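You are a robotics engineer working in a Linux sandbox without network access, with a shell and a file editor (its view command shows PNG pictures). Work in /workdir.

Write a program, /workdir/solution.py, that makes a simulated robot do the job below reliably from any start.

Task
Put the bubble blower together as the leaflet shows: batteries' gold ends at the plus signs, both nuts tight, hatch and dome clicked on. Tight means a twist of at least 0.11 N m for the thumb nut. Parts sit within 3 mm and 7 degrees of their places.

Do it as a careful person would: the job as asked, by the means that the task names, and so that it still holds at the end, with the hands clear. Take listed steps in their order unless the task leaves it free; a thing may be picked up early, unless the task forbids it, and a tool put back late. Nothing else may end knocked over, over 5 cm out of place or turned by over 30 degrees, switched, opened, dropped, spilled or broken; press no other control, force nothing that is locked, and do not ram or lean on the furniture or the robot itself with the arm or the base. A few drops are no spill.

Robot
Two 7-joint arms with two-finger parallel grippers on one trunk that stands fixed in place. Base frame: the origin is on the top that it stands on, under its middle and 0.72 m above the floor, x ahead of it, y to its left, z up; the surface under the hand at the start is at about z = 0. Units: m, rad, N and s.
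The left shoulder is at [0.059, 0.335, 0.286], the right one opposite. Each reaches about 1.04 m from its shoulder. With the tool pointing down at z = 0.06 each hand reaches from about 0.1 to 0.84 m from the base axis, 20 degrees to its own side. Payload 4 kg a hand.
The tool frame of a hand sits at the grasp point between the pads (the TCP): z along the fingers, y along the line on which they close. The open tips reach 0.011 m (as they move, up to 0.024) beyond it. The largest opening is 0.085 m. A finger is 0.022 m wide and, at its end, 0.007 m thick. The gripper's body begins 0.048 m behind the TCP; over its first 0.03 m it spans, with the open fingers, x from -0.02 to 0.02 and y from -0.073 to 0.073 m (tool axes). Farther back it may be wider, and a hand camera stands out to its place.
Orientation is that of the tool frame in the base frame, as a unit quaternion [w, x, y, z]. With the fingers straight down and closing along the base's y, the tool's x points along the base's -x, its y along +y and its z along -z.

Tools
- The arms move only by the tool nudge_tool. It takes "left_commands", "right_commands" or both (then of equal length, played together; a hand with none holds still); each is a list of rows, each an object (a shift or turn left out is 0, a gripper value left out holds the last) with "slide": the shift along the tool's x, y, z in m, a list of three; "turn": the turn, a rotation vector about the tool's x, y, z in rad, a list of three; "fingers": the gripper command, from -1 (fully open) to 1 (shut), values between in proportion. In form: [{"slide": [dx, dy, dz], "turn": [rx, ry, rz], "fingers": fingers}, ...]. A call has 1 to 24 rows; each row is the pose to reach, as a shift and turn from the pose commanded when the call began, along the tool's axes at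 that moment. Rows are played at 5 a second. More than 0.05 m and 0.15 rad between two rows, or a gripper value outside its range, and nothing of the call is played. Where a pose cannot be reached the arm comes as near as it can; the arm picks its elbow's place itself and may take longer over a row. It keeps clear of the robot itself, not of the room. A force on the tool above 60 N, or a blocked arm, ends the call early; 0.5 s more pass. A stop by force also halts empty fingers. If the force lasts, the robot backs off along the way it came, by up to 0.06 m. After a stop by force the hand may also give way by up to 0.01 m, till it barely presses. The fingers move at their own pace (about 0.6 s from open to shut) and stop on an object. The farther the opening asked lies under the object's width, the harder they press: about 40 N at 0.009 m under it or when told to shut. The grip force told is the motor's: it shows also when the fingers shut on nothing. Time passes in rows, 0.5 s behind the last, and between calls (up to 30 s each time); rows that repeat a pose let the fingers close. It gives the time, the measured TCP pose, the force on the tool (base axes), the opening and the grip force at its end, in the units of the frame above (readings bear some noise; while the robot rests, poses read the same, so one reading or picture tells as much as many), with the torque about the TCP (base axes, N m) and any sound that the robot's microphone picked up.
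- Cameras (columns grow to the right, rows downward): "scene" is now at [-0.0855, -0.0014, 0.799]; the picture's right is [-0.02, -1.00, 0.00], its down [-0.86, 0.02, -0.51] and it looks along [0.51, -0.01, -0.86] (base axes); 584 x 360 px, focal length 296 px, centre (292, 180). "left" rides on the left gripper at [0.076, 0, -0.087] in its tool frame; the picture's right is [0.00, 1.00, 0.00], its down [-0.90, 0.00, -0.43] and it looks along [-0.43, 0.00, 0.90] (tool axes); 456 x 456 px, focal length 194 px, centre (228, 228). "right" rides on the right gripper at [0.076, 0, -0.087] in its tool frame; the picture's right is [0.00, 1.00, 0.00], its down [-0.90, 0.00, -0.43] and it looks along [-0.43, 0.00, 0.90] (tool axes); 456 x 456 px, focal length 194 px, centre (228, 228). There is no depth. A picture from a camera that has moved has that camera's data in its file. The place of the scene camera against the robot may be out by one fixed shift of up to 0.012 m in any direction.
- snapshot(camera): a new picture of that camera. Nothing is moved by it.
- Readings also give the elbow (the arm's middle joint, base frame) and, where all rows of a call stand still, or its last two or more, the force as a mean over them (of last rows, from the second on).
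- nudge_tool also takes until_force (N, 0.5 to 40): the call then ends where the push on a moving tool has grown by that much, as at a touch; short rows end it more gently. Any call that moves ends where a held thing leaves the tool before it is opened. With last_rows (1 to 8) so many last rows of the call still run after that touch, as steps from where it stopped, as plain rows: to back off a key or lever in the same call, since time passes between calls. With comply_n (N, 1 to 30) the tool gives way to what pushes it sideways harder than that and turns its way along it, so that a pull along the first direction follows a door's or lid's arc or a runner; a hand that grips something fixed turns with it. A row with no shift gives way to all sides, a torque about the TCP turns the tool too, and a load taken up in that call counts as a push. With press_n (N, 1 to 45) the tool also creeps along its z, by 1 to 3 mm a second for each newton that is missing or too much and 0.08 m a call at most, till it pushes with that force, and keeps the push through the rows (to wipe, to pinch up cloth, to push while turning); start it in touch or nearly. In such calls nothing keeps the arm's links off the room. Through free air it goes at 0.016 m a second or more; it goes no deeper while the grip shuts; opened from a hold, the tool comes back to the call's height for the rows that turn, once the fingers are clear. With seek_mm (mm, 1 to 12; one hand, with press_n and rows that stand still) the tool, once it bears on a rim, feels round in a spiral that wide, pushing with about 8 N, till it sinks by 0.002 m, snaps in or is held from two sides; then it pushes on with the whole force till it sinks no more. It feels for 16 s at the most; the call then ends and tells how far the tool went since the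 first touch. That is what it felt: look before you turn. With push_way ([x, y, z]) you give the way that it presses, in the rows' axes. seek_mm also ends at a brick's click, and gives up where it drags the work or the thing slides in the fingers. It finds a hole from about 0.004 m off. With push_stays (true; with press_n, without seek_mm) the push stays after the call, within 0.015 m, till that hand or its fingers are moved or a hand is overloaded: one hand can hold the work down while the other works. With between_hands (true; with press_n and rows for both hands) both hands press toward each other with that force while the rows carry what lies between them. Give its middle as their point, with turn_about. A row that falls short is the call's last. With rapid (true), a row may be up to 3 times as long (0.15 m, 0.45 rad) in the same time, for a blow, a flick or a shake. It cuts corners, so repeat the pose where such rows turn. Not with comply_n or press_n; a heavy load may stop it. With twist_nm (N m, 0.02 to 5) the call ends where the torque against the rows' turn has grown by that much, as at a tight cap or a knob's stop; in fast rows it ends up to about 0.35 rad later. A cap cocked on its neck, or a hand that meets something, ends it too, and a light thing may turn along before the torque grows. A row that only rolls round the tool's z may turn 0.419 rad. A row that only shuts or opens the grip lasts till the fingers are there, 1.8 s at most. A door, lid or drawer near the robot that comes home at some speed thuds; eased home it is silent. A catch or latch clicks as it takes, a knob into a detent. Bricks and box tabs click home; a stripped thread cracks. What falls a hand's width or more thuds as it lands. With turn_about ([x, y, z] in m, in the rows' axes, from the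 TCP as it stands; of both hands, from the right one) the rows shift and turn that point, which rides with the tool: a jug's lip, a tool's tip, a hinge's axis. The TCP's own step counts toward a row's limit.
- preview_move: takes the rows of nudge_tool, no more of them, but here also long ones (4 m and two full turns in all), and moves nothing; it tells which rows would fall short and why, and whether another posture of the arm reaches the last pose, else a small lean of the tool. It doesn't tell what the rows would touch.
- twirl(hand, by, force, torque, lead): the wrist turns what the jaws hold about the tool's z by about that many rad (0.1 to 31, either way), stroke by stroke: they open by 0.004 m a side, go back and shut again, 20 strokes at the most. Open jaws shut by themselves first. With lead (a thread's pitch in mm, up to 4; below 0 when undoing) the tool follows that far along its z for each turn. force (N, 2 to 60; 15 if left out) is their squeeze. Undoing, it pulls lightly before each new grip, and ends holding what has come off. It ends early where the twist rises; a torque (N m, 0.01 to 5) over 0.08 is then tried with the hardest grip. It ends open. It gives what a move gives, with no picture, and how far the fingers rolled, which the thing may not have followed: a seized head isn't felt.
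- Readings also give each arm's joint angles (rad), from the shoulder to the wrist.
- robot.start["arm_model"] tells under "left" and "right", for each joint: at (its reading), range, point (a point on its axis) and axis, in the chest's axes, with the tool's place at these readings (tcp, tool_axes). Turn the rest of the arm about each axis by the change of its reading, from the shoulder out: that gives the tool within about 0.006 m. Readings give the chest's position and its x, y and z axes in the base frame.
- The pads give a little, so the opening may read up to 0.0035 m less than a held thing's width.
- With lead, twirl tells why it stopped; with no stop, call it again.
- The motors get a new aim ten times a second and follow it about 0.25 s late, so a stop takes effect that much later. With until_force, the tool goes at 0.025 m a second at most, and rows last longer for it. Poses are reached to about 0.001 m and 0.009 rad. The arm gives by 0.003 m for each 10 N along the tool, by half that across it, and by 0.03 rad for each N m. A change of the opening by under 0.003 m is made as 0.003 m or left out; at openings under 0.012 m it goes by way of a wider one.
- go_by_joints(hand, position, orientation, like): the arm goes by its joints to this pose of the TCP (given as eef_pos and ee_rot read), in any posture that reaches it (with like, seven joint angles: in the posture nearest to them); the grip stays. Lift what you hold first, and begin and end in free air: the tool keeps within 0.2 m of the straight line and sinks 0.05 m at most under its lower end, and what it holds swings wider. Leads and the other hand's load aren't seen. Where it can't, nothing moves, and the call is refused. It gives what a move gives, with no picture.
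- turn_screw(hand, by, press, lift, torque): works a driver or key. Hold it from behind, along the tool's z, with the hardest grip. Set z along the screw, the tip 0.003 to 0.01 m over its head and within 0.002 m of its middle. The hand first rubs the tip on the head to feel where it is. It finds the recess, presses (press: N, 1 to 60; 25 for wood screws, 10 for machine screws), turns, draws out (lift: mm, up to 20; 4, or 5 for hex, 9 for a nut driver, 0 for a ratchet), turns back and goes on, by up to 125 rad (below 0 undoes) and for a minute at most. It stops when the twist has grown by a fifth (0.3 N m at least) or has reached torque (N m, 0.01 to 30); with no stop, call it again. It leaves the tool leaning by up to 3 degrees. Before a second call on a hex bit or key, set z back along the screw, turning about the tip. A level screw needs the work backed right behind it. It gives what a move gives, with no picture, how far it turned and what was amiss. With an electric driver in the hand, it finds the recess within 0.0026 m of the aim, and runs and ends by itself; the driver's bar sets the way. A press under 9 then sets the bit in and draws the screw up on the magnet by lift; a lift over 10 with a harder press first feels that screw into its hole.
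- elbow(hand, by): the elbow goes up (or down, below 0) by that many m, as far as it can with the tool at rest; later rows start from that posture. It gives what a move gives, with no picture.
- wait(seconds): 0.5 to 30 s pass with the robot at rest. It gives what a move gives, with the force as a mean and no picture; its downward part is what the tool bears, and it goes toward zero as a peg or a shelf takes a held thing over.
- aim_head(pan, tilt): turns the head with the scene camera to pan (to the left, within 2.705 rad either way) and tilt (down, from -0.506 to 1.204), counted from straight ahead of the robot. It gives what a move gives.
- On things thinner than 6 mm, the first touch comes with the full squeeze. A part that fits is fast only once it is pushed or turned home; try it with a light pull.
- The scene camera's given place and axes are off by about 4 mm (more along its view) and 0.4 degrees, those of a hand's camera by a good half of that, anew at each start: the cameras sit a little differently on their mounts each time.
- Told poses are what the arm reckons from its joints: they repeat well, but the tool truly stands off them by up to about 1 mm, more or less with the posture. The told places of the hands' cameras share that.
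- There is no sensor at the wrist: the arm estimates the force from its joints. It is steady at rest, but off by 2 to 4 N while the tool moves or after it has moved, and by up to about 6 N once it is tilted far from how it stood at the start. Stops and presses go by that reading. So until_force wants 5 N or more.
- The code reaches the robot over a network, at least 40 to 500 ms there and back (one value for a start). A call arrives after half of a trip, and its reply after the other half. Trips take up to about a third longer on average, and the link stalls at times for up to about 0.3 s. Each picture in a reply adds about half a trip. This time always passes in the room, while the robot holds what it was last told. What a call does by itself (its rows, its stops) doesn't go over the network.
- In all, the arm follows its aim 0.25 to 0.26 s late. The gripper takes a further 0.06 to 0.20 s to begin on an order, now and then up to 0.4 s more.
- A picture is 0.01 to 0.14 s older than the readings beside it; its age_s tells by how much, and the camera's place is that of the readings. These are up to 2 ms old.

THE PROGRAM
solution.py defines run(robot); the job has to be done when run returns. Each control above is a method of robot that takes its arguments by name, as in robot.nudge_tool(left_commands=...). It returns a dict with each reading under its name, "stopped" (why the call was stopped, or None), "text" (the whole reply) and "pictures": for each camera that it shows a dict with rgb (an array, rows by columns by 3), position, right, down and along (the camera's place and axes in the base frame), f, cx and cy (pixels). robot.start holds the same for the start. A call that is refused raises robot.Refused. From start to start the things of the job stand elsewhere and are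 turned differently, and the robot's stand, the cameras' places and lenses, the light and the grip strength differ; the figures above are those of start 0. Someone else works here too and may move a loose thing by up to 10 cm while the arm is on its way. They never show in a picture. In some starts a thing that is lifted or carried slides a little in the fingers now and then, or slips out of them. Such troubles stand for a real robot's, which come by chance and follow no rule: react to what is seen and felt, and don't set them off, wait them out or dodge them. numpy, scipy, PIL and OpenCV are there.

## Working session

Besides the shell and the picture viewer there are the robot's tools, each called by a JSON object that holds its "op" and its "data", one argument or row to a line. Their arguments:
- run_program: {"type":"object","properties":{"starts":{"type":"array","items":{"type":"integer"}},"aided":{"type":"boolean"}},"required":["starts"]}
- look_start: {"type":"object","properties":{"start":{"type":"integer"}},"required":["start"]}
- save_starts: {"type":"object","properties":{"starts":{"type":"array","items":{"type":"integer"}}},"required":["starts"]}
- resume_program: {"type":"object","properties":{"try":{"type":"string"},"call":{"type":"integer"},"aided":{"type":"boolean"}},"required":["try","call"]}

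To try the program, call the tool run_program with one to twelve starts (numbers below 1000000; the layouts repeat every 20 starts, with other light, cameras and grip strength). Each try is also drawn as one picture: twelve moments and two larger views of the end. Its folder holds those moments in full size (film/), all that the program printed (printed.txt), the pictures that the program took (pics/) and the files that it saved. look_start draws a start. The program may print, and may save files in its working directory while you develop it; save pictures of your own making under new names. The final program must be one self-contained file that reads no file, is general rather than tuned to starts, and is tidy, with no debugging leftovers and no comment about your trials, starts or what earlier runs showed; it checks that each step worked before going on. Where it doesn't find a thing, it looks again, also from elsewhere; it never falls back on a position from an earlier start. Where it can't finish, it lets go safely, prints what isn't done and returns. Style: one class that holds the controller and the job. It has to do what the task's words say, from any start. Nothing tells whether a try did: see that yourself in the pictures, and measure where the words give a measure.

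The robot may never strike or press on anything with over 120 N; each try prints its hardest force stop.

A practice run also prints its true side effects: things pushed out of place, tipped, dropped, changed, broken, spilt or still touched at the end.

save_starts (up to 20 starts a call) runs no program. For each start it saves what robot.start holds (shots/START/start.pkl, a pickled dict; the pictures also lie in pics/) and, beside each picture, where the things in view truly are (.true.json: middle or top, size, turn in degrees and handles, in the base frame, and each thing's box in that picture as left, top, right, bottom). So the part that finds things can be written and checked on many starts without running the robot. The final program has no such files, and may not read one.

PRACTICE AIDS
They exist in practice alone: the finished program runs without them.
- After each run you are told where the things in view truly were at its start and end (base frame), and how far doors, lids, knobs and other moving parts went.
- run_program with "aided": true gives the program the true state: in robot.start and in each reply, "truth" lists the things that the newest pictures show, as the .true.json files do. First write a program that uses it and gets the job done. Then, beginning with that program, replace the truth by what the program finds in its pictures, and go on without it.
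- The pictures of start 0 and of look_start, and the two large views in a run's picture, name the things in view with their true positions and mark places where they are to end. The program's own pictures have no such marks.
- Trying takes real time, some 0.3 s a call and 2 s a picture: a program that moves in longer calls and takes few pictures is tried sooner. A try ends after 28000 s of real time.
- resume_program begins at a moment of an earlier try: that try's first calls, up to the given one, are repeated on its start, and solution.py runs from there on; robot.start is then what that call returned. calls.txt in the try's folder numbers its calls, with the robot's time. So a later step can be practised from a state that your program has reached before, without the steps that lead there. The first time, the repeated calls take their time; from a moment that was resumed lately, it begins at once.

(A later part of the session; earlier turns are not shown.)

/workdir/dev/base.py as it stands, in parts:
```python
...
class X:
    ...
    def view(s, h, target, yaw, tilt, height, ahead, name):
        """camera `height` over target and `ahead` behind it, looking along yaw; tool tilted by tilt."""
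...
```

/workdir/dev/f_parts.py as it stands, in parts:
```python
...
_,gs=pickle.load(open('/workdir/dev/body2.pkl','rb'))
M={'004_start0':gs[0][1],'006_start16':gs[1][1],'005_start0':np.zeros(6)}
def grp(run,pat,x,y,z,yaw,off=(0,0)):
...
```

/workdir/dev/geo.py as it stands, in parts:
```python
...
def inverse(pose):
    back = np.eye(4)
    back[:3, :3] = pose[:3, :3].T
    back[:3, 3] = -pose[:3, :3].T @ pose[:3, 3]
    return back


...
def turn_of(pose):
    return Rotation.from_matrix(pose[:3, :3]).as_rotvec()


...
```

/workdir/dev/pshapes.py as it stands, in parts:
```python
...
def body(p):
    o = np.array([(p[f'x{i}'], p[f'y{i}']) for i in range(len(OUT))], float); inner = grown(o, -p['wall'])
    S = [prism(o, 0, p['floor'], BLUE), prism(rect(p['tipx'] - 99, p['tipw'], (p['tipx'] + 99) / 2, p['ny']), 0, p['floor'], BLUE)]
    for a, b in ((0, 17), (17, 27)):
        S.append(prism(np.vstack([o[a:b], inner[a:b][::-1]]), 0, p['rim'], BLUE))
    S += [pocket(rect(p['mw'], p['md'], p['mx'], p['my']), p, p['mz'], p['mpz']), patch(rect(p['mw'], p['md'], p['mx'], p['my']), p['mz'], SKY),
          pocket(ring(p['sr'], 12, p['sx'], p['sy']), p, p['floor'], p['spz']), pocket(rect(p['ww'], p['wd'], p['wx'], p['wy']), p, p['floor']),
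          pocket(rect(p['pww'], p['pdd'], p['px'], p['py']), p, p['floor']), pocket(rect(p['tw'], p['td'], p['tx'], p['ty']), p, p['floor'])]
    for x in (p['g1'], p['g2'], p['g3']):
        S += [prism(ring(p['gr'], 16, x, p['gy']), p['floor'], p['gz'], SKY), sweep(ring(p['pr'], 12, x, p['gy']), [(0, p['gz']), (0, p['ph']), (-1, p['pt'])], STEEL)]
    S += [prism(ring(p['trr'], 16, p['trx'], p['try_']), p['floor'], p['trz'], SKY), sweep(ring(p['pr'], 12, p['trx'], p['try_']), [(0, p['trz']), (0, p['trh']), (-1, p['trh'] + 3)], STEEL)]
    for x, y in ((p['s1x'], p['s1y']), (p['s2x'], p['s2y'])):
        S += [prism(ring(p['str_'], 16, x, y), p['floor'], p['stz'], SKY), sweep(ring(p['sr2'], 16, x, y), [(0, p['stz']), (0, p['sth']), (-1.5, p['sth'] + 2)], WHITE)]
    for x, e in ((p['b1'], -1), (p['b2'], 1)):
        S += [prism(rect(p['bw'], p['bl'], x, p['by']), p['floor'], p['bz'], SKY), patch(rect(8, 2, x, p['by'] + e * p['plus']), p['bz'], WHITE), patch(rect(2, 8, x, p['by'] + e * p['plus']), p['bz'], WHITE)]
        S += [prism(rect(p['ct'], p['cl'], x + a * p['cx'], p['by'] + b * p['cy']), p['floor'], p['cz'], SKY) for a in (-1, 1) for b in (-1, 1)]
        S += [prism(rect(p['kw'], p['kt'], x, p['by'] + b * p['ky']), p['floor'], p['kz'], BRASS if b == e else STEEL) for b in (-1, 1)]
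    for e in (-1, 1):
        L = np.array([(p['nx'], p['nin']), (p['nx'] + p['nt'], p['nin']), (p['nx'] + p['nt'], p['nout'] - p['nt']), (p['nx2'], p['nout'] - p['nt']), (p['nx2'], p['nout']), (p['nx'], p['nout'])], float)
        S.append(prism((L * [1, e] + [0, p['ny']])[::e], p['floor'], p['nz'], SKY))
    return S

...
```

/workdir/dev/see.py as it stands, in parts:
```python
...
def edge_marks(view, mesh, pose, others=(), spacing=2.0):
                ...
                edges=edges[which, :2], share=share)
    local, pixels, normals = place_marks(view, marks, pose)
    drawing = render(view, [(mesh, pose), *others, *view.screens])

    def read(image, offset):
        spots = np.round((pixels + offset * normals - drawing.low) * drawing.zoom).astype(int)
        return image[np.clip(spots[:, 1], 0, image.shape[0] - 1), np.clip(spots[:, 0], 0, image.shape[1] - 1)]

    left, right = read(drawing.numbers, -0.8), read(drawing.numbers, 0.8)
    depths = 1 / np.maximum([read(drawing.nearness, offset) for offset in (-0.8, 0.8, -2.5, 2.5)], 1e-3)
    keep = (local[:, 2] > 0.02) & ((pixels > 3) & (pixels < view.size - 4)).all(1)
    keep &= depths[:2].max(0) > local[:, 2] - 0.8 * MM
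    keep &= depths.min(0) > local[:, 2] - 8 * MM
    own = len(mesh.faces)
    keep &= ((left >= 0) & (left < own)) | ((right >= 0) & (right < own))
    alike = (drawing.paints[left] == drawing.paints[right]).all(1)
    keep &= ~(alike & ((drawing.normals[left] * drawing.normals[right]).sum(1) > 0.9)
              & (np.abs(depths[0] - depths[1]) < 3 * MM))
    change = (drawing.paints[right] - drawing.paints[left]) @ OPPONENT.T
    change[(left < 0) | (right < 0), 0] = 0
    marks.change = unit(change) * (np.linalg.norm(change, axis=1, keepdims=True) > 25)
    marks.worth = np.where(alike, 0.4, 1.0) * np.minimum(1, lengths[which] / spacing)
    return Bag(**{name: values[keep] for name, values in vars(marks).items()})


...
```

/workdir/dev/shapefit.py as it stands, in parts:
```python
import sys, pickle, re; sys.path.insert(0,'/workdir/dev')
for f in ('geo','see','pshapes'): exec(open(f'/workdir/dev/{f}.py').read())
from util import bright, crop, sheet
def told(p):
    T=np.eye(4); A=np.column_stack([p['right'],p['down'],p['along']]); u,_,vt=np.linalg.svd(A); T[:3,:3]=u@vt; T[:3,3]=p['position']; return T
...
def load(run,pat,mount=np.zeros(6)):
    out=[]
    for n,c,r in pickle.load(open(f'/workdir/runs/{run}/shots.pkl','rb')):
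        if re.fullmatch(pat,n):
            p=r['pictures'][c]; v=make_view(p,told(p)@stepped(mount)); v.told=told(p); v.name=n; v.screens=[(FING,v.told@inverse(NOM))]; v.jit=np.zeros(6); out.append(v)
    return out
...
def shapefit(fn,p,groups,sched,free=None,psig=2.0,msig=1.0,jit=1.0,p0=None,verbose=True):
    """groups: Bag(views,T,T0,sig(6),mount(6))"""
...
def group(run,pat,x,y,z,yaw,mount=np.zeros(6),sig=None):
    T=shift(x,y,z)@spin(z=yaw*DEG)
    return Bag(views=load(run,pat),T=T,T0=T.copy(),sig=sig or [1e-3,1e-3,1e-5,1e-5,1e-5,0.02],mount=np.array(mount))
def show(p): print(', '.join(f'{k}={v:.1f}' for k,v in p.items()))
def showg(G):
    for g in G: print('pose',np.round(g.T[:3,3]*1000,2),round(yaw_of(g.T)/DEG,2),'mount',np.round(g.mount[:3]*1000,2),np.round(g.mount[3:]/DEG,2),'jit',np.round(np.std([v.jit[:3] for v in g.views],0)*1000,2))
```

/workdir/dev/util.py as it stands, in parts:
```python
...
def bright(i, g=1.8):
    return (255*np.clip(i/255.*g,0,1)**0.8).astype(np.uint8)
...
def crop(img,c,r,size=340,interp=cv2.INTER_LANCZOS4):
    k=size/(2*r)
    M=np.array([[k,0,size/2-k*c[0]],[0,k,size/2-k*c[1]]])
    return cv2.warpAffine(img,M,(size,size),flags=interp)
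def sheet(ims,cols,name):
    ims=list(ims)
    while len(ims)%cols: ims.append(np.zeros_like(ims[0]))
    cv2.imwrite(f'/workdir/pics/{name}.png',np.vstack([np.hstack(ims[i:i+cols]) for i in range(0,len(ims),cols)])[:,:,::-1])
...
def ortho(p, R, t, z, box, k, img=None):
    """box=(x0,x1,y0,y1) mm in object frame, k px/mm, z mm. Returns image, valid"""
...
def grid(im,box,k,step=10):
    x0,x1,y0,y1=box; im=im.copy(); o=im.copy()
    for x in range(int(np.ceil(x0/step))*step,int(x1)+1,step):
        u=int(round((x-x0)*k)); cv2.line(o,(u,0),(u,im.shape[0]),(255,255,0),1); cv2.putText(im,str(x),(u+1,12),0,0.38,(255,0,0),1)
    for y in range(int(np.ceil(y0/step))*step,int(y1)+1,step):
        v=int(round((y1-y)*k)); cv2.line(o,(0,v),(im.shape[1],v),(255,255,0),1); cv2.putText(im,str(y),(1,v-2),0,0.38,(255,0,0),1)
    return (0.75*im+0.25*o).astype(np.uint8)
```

View /workdir/pics/p1.png

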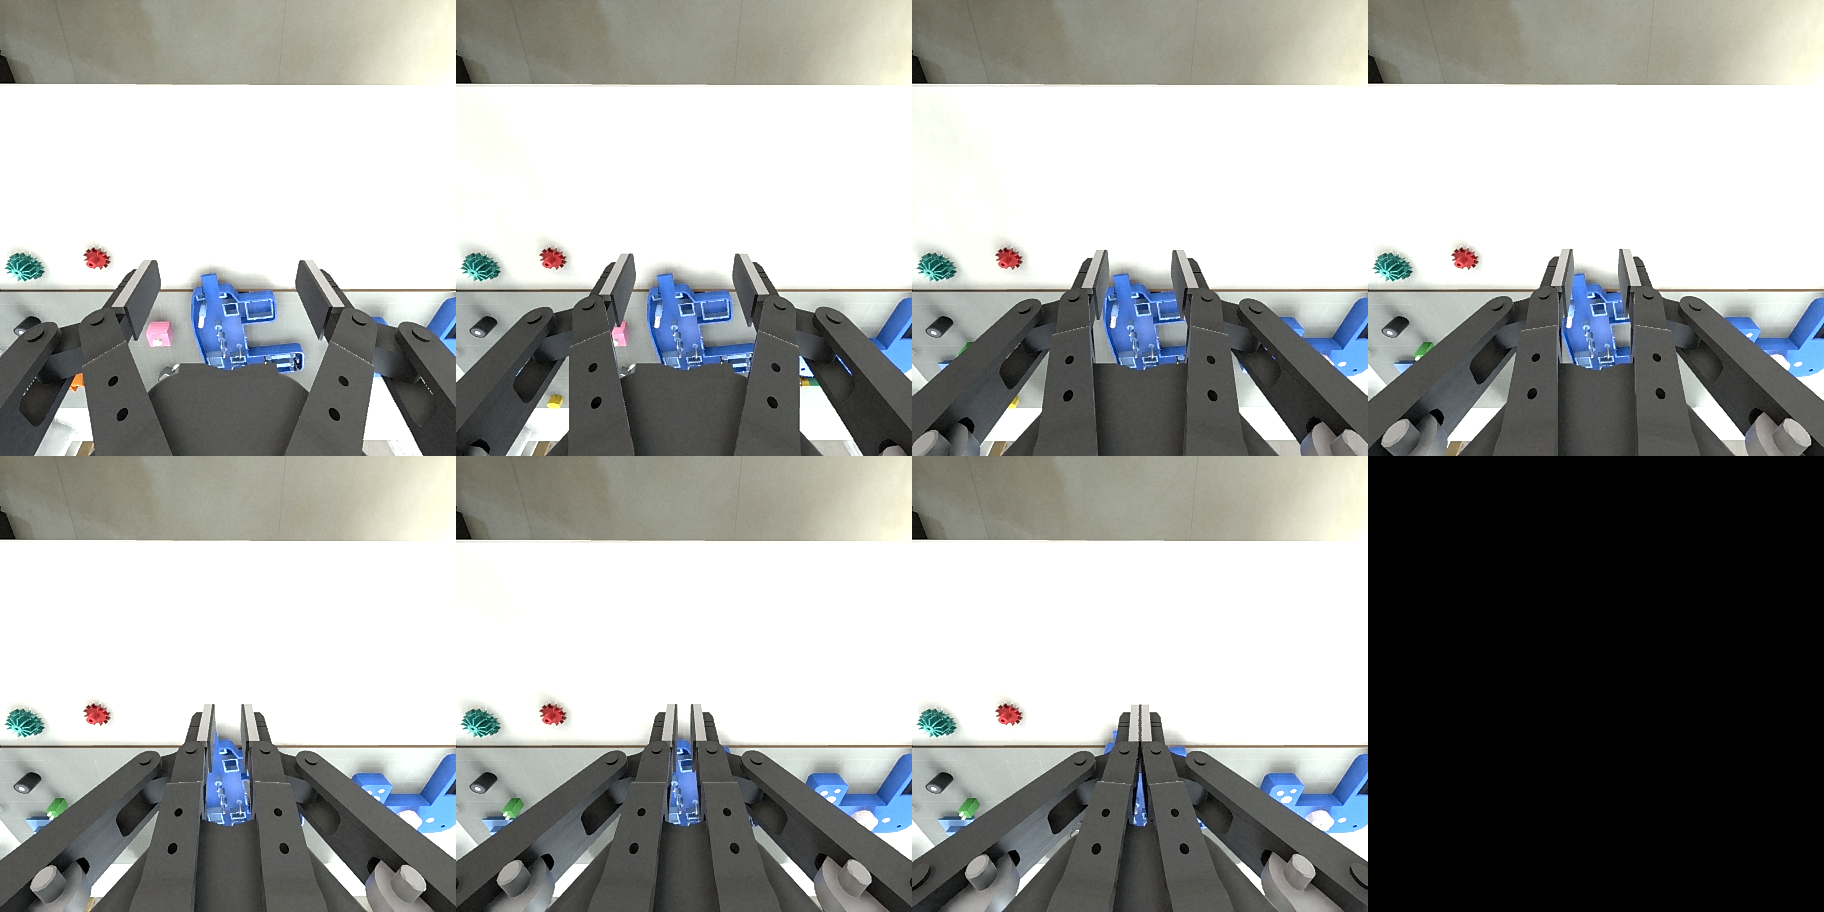

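View /workdir/pics/p2.png

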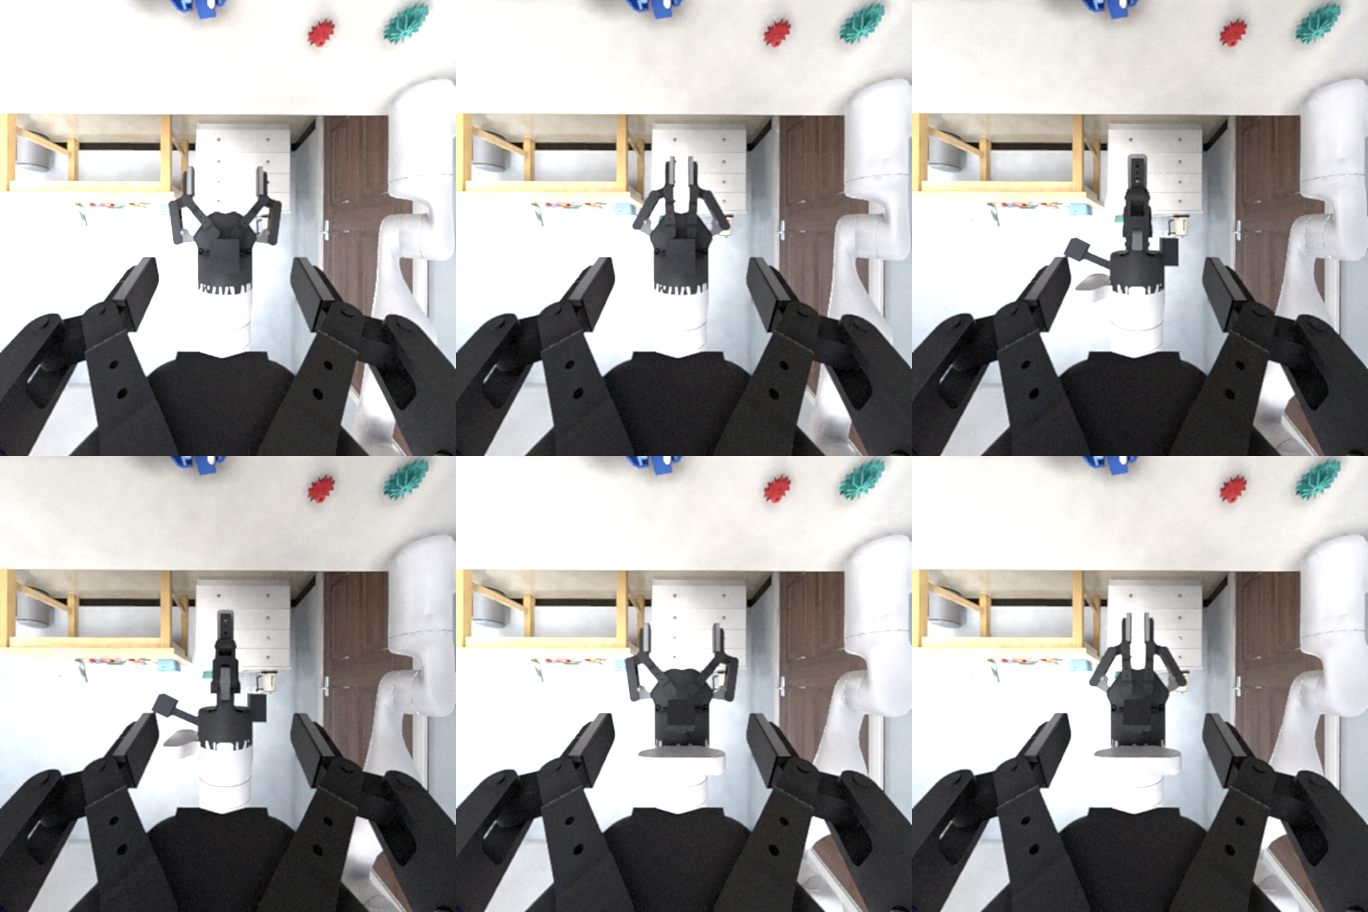

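```bash
cd /workdir/dev; cat > t0.py <<'E'
exec(open('/workdir/dev/shapefit.py').read())
from util import ortho, grid
S=pickle.load(open('/workdir/runs/006_start16/shots.pkl','rb'))
ims=[]
for n,c,r in S:
    if n.startswith('grip'):
        p,R=r['other']; pic=r['pictures'][c]
        if '3.14' in n: A=np.column_stack([R[:,0],R[:,2],R[:,1]])
        else: A=np.column_stack([R[:,1],R[:,2],R[:,0]])
        box=(-100,100,-190,40)
        im,_,_=ortho(pic,A,p,0,box,3)
        ims.append(grid(bright(im,2.0),box,3,20))
sheet([ims[i] for i in (0,1,3,5)],2,'p2')
sheet([crop(bright(r['pictures'][c]['rgb'],3.0),(228,310),100,700) for n,c,r in S if n.startswith('fing')][1:5],2,'p1')
E
python t0.py
```

```text
(no output)
```

View /workdir/pics/p1.png

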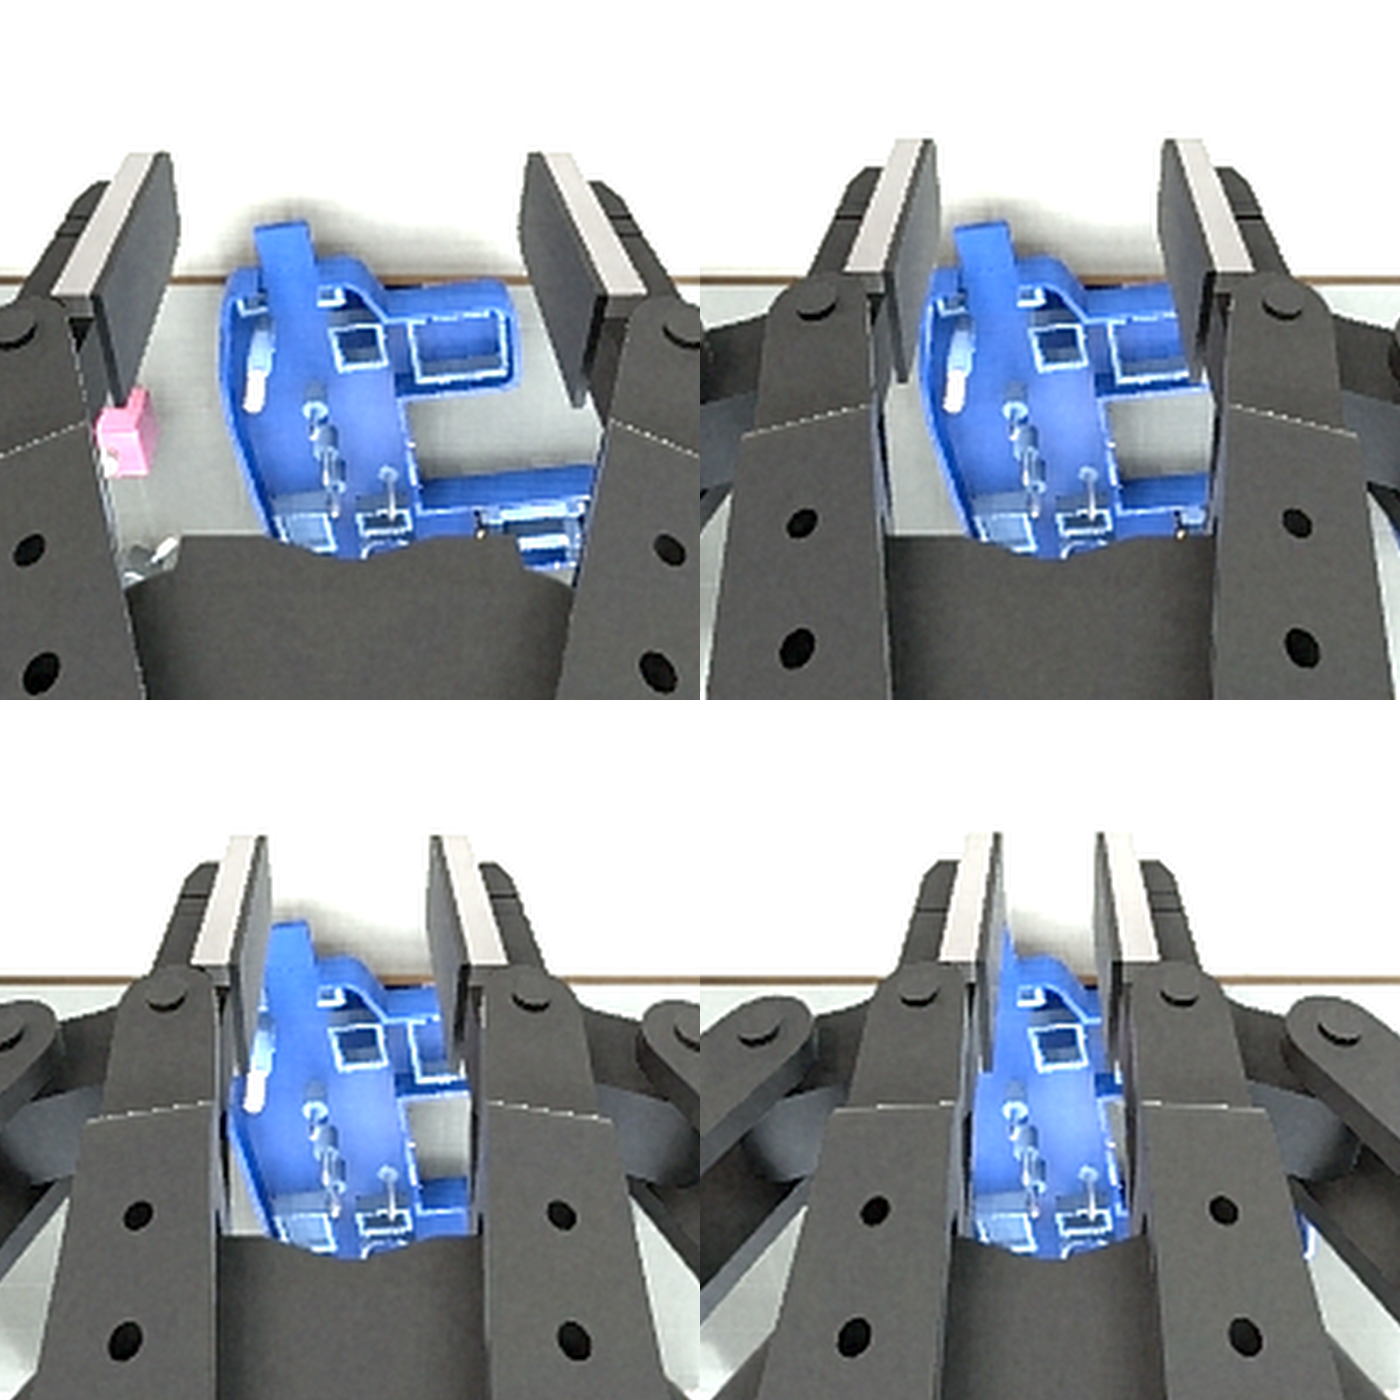

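View /workdir/pics/p2.png

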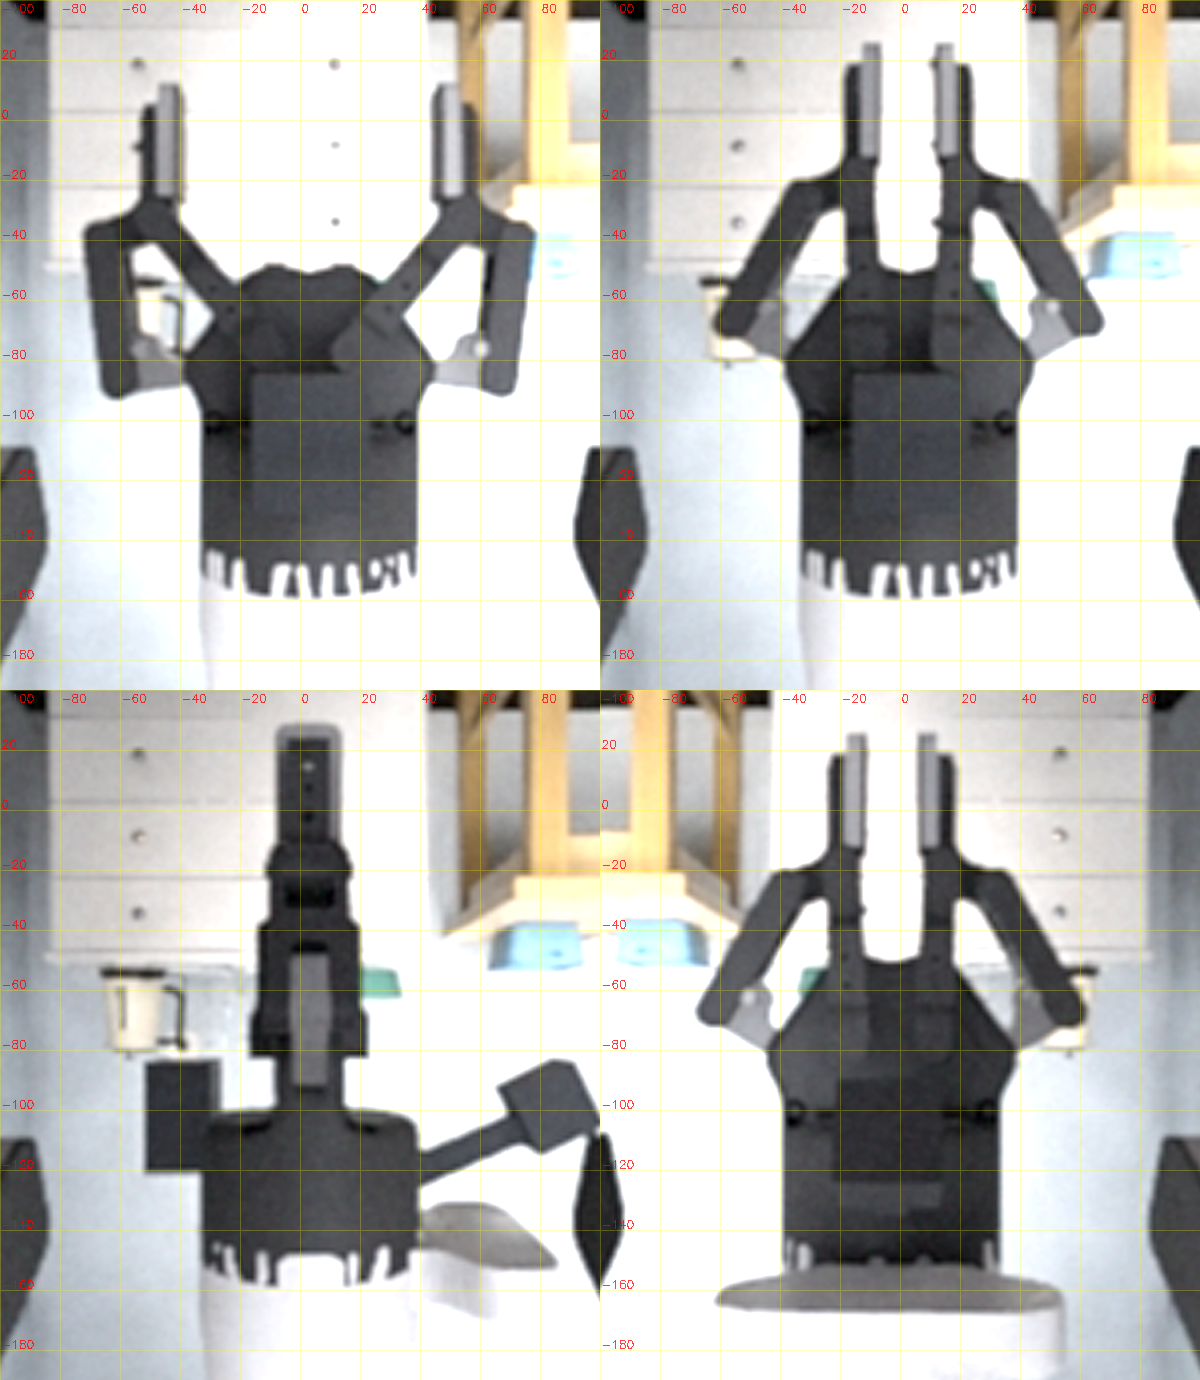

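```bash
cd /workdir/dev; python - <<'E'
s=open('see.py').read()
old=s[s.index("    left, right = read(drawing.numbers, -0.8)"):s.index("    alike = (drawing.paints[left]")]
new='''    numbers = np.array([read(drawing.numbers, offset) for offset in (-0.8, 0.8, -2.0, 2.0)])
    depths = 1 / np.maximum([read(drawing.nearness, offset) for offset in (-0.8, 0.8, -2.0, 2.0)], 1e-3)
    left, right = numbers[:2]
    foreign = numbers >= len(mesh.faces)
    keep = (local[:, 2] > 0.02) & ((pixels > 3) & (pixels < view.size - 4)).all(1)
    keep &= depths[:2].max(0) > local[:, 2] - 0.8 * MM
    keep &= ~(foreign & (depths < local[:, 2] - 5 * MM)).any(0)
    keep &= ((numbers >= 0) & ~foreign)[:2].any(0)
'''
s=s.replace(old,new)
s=s.replace("& (np.abs(depths[0] - depths[1]) < 3 * MM))","& (np.abs(depths[0] - depths[1]) < 3 * MM))")
open('see.py','w').write(s)
E
cat > f_fing.py <<'E'
exec(open('/workdir/dev/shapefit.py').read())
_,gs=pickle.load(open('/workdir/dev/body2.pkl','rb'))
mount=gs[1][1]; print(mount)
S=pickle.load(open('/workdir/runs/006_start16/shots.pkl','rb'))
print(S[0][2]['text'])
st=pickle.load(open('/workdir/shots/16/start.pkl','rb'))
def quat(r,h):
    q=r[h+'_ee_rot']; T=np.eye(4); T[:3,:3]=Rotation.from_quat([*q[1:],q[0]]).as_matrix(); T[:3,3]=r[h+'_eef_pos']; return T
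for s in range(0,20,3):
  st=pickle.load(open(f'/workdir/shots/{s}/start.pkl','rb'))
  for h in ('left','right'):
    N=inverse(quat(st,h))@told(st['pictures'][h]); print(s,h,np.round(N[:3,3]*1000,2),np.round(turn_of(N)/DEG,2),st['pictures'][h]['f'],st['pictures'][h]['cx'],st['pictures'][h]['position'],st['pictures'][h]['along'], st[h+'_ee_rot'])
E
python f_fing.py
```

```text
[-1.98767100e-04 -1.40114192e-03  9.19812606e-04 -1.68177018e-03
  1.85659527e-03 -5.03523353e-05]
taken
0 left [ 76.3   0.1 -86.6] [-20.06 -20.07  88.39] 194.0 228.0 [0.3988 0.2639 0.3354] [ 4.319e-01 -2.000e-04 -9.019e-01] [0.0, 0.0, 1.0, 0.0]
0 right [ 74.6    0.25 -87.3 ] [-20.02 -20.05  88.32] 194.0 228.0 [ 0.3738 -0.1013  0.3537] [ 0.4313 -0.0011 -0.9022] [0.0, 0.001, 1.0, 0.0]
3 left [ 75.8   0.  -86.6] [-19.9  -19.97  88.44] 194.0 228.0 [0.3744 0.3043 0.3859] [ 0.4292 -0.0011 -0.9032] [0.0, 0.0, 1.0, 0.0]
3 right [ 75.6   0.7 -87. ] [-19.94 -19.94  88.49] 194.0 228.0 [ 0.3818 -0.0483  0.3514] [ 4.293e-01 -5.000e-04 -9.032e-01] [0.0, 0.0, 1.0, 0.0]
6 left [ 74.97   0.15 -86.55] [-19.99 -20.02  88.38] 194.0 228.0 [0.408  0.2493 0.3495] [ 4.289e-01  5.000e-04 -9.033e-01] [-0.001, -0.001, 1.0, 0.0]
6 right [ 76.92  -0.9  -87.65] [-19.95 -19.96  88.32] 194.0 228.0 [ 0.3487 -0.1752  0.396 ] [ 4.315e-01  2.000e-04 -9.021e-01] [0.001, 0.0, 1.0, 0.0]
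9 left [ 75.3  -0.3 -86.6] [-19.96 -20.02  88.34] 194.0 228.0 [0.3802 0.2965 0.4052] [ 4.304e-01 -5.000e-04 -9.027e-01] [0.0, 0.0, 1.0, 0.0]
9 right [ 77.1  -0.5 -87.4] [-19.93 -20.07  88.34] 194.0 228.0 [ 0.2881 -0.0899  0.4383] [ 0.4306 -0.0015 -0.9026] [0.0, 0.0, 1.0, 0.0]
12 left [ 76.13  -0.17 -86.65] [-20.03 -19.88  88.51] 194.0 228.0 [0.3289 0.2169 0.4171] [ 4.314e-01 -7.000e-04 -9.022e-01] [0.001, 0.0, 1.0, -0.001]
12 right [ 74.63   0.33 -87.55] [-19.98 -19.92  88.36] 194.0 228.0 [ 0.3679 -0.1244  0.3973] [ 0.4314  0.0017 -0.9022] [0.001, 0.001, 1.0, 0.001]
15 left [ 76.3    0.25 -86.8 ] [-20.03 -20.06  88.37] 194.0 228.0 [0.386  0.2853 0.349 ] [ 0.4314 -0.0011 -0.9021] [0.0, 0.001, 1.0, 0.0]
15 right [ 74.8   -0.65 -87.3 ] [-20.05 -20.07  88.32] 194.0 228.0 [ 0.3747 -0.0967  0.3364] [ 4.318e-01 -9.000e-04 -9.020e-01] [0.0, 0.001, 1.0, 0.0]
18 left [ 75.13   0.5  -86.55] [-19.94 -19.9   88.37] 194.0 228.0 [0.4013 0.2617 0.4158] [ 4.308e-01  5.000e-04 -9.024e-01] [0.001, 0.0, 1.0, 0.0]
18 right [ 75.8  -1.4 -87.2] [-19.93 -19.94  88.4 ] 194.0 228.0 [ 0.3717 -0.1068  0.3729] [ 4.293e-01 -2.000e-04 -9.032e-01] [0.0, 0.0, 1.0, 0.0]
```

```bash
cd /workdir/dev; cat > f_body.py <<'E'
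exec(open('/workdir/dev/shapefit.py').read().replace("'pshapes'","'pshapes'"))
src=open('/workdir/dev/pshapes.py').read().replace("for x in (p['g1'], p['g2'], p['g3']):","for x, gy in ((p['g1'], p['gy1']), (p['g2'], p['gy2']), (p['g3'], p['gy3'])):").replace("p['gy']","gy")
exec(src)
p,gs=pickle.load(open('/workdir/dev/body2.pkl','rb'))
p.update(gy1=p['gy'],gy2=p['gy'],gy3=p['gy'])
G=[group('004_start0',r'b\d+|all\d',0.576,0.087,0.006,63,gs[0][1]),group('006_start16',r'body\d',0.535,0.066,0.006,99,gs[1][1]),group('003_start1',r'b\d+|all\d',0.512,0.046,0.006,180,gs[2][1])]
for g,(T,m,j) in zip(G,gs):
    g.T=T
    for v,jj in zip(g.views,j): v.jit=jj
for g in G: g.sig[2]=2e-4
p=shapefit(body,p,G,[(4,[1.2,1,1,0.8,0.8],1),(3,[0.8,0.8,0.6,0.6],1),(3,[0.8,0.6,0.6,0.5],1)],jit=2)
show(p); showg(G)
pickle.dump((p,[(g.T,g.mount,[v.jit for v in g.views]) for g in G]),open('/workdir/dev/body3.pkl','wb'))
E
time python f_body.py; time python f_parts.py
```

```text
quality 0.756
rim=14.8, wall=3.1, floor=3.3, pw=2.6, pz=12.0, pc=2.7, pd=1.0, mx=-63.8, my=67.0, mw=26.9, md=20.9, mz=9.2, sx=-95.8, sy=28.0, sr=12.7, wx=-63.8, wy=27.0, ww=12.9, wd=20.8, px=59.2, py=22.0, pww=20.8, pdd=16.8, tx=52.2, ty=-19.9, tw=32.7, td=34.7, g1=-28.8, g2=-3.8, g3=26.2, gy=46.5, gr=5.7, gz=14.1, pr=2.0, ph=24.5, pt=27.1, trx=-38.8, try_=21.0, trr=5.1, trz=4.0, trh=22.2, s1x=-100.8, s1y=64.9, s2x=71.2, s2y=61.0, str_=4.6, stz=30.8, sr2=3.2, sth=43.5, b1=-94.8, b2=-68.8, by=-47.0, bz=11.0, bw=10.2, bl=51.1, plus=17.0, cy=19.0, cx=8.6, ct=2.2, cl=5.9, cz=18.3, ky=27.1, kw=9.4, kt=2.5, kz=20.8, nx=87.8, nz=14.9, ny=45.0, nin=11.1, nout=21.5, nt=2.9, nx2=95.8, tipx=119.7, tipw=21.6, x0=99.3, y0=57.5, x1=99.1, y1=68.1, x2=94.1, y2=73.0, x3=57.3, y3=83.0, x4=21.0, y4=87.0, x5=-90.8, y5=87.0, x6=-106.9, y6=82.9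, x7=-117.8, y7=72.0, x8=-121.8, y8=54.9, x9=-119.8, y9=31.1, x10=-110.8, y10=6.9, x11=-110.8, y11=-77.8, x12=-105.6, y12=-87.1, x13=-59.1, y13=-87.0, x14=-52.8, y14=-78.4, x15=-52.7, y15=6.9, x16=-46.2, y16=7.0, x17=-31.3, y17=6.9, x18=27.2, y18=6.9, x19=27.3, y19=-39.3, x20=33.9, y20=-45.0, x21=70.4, y21=-45.0, x22=77.2, y22=-39.8, x23=77.3, y23=7.0, x24=95.3, y24=15.0, x25=99.2, y25=21.0, x26=99.2, y26=32.5, mpz=13.8, spz=10.8, gy1=46.5, gy2=46.5, gy3=46.5
pose [576.1   87.12   6.07] 63.35 mount [ 1.36  1.53 -2.14] [ 0.15 -0.06 -0.29] jit [0.14 0.14 0.16]
pose [534.35  66.54   6.02] 98.81 mount [-0.2  -1.37  0.91] [-0.08  0.11 -0.01] jit [0.1  0.17 0.2 ]
pose [510.75  46.47   6.07] -179.97 mount [ 3.13 -0.33  2.47] [ 0.12 -0.07  0.14] jit [0.09 0.12 0.1 ]
quality 0.697
pose [404.13  73.15   6.  ] 31.57 mount [ 0.61 -0.23 -1.7 ] [-0.85  0.05  0.04] jit [0.08 0.08 0.02]
== cover quality 0.744
top=20.6, br=16.3, bx=-24.0, by=39.3, bz=30.4, pr=3.9, pz=42.3, ww=41.5, wd=57.9, wx=-81.8, wy=-46.8, r0=6.1, x0=-69.6, y0=46.3, r1=8.1, x1=45.8, y1=-9.0, r2=5.1, x2=60.9, y2=-25.1, r3=4.1, x3=41.8, y3=-30.0, r4=3.5, x4=-101.0, y4=65.3, r5=3.8, x5=70.9, y5=61.2, sw=3.8, sl=37.9, sx=26.6, sp=10.0, sy=44.3, sh=0.7
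    [([0.9, 0.5, -0.4], -0.0)]
== switch quality 0.772
w=12.0, d=19.7, h=22.4, top=22.7, kw=5.8, kd=8.5, kx=0.2, ky=0.2
    [([0.3, 0.2, -0.2], 0.9), ([-1.4, -1.1, 0.1], 0.8)]
== speaker quality 0.763
r=12.1, h=20.1, r1=9.7, z1=20.3, r2=4.2, z2=20.6
    [([-0.7, -0.2, -0.3], 0.4), ([2.3, 0.3, 0.2], 0.3)]
== motor quality 0.682
w=23.0, d=19.5, h=15.1, x=-0.8, cw=3.0, cd=19.5, cx=-13.0, ch=14.8, sr=0.9, z=7.2, w0=26.5, w1=40.4, wr=2.2
    [([0.7, 0.2, -0.3], 0.1), ([1.4, -1.4, 1.1], -0.0)]
== pump quality 0.771
w=19.9, d=15.9, h=21.6, r=2.2, x0=-5.0, x1=5.0, y=0.1, top=26.0
    [([0.2, -0.8, -0.2], -0.0), ([0.4, -0.2, -0.3], 0.6), ([-1.0, 0.6, 0.4], -0.6)]
== tank quality 0.748
w=31.4, d=33.3, h=20.8, c=-0.1, r=6.9, x=0.1, y=0.0, top=26.5
    [([0.4, -0.8, 0.2], 0.6), ([0.1, -0.3, -0.0], 0.0), ([-0.6, 0.9, 0.4], -0.3)]
== trigger quality 0.821
r=6.6, top=25.0, hole=2.2, a=-5.8, b=5.9, ya=-39.4, yb=-38.0, xt=2.1, yt=-45.9, xu=5.8, yu=-43.6, h=9.9
    [([-0.8, -0.4, -0.3], -0.2), ([1.4, 0.3, 0.3], -0.6)]
== large quality 0.725
root=12.5, tip=17.0, wr=1.8, wt=0.7, h=4.6, hub=6.1, top=16.1, hole=2.0
    [([1.0, -0.5, 0.9], -0.4)]
== small quality 0.512
root=7.0, tip=11.9, wr=1.9, wt=0.7, h=3.4, hub=6.0, top=15.8, hole=2.2
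    [([-0.8, -0.0, 0.4], 21.9), ([-2.9, 0.4, 0.0], 0.4)]
== fan quality 0.73
root=17.1, tip=22.0, wr=1.3, wt=0.5, h=5.6, hub=6.2, top=16.9, hole=2.2, br=16.3, bt=1.6, bz=15.6, ph=0.2
    [([-0.6, 0.0, -0.3], -0.2), ([1.3, -1.1, 0.4], -0.1)]
== nozzle quality 0.801
t=3.8, w=35.6, lo=-0.2, hi=26.8, r=11.9, x1=21.8, dr=2.1, x2=27.9, z=13.2, hole=8.6
    [([-0.8, -0.2, -0.0], -0.0)]
== nut quality 0.819
r=12.8, a=0.7, b=0.0, h=14.4
    [([-0.5, -0.4, -0.2], -0.9), ([1.0, 0.9, 0.6], 0.6)]
== dome quality 0.719
r=13.8, d0=2.8, z0=10.4, d1=1.7, d2=-7.0
    [([1.3, -0.0, -0.7], -0.3)]
== hatch quality 0.793
w=48.2, d=64.3, lo=6.4, hi=7.1, kw=11.4, kd=31.2, top=18.9, kx=-0.1, ky=0.3
    [([-0.5, -0.4, 0.1], -0.3)]
== battery quality 0.693
r=7.0, x0=-25.6, x1=9.6, x2=23.1, x3=25.0, nr=2.6
    [([-0.5, -0.1, -0.1], 0.2)]
real	0m21.709s
user	0m30.367s
sys	0m1.353s

real	0m5.125s
user	0m6.397s
sys	0m0.195s
```

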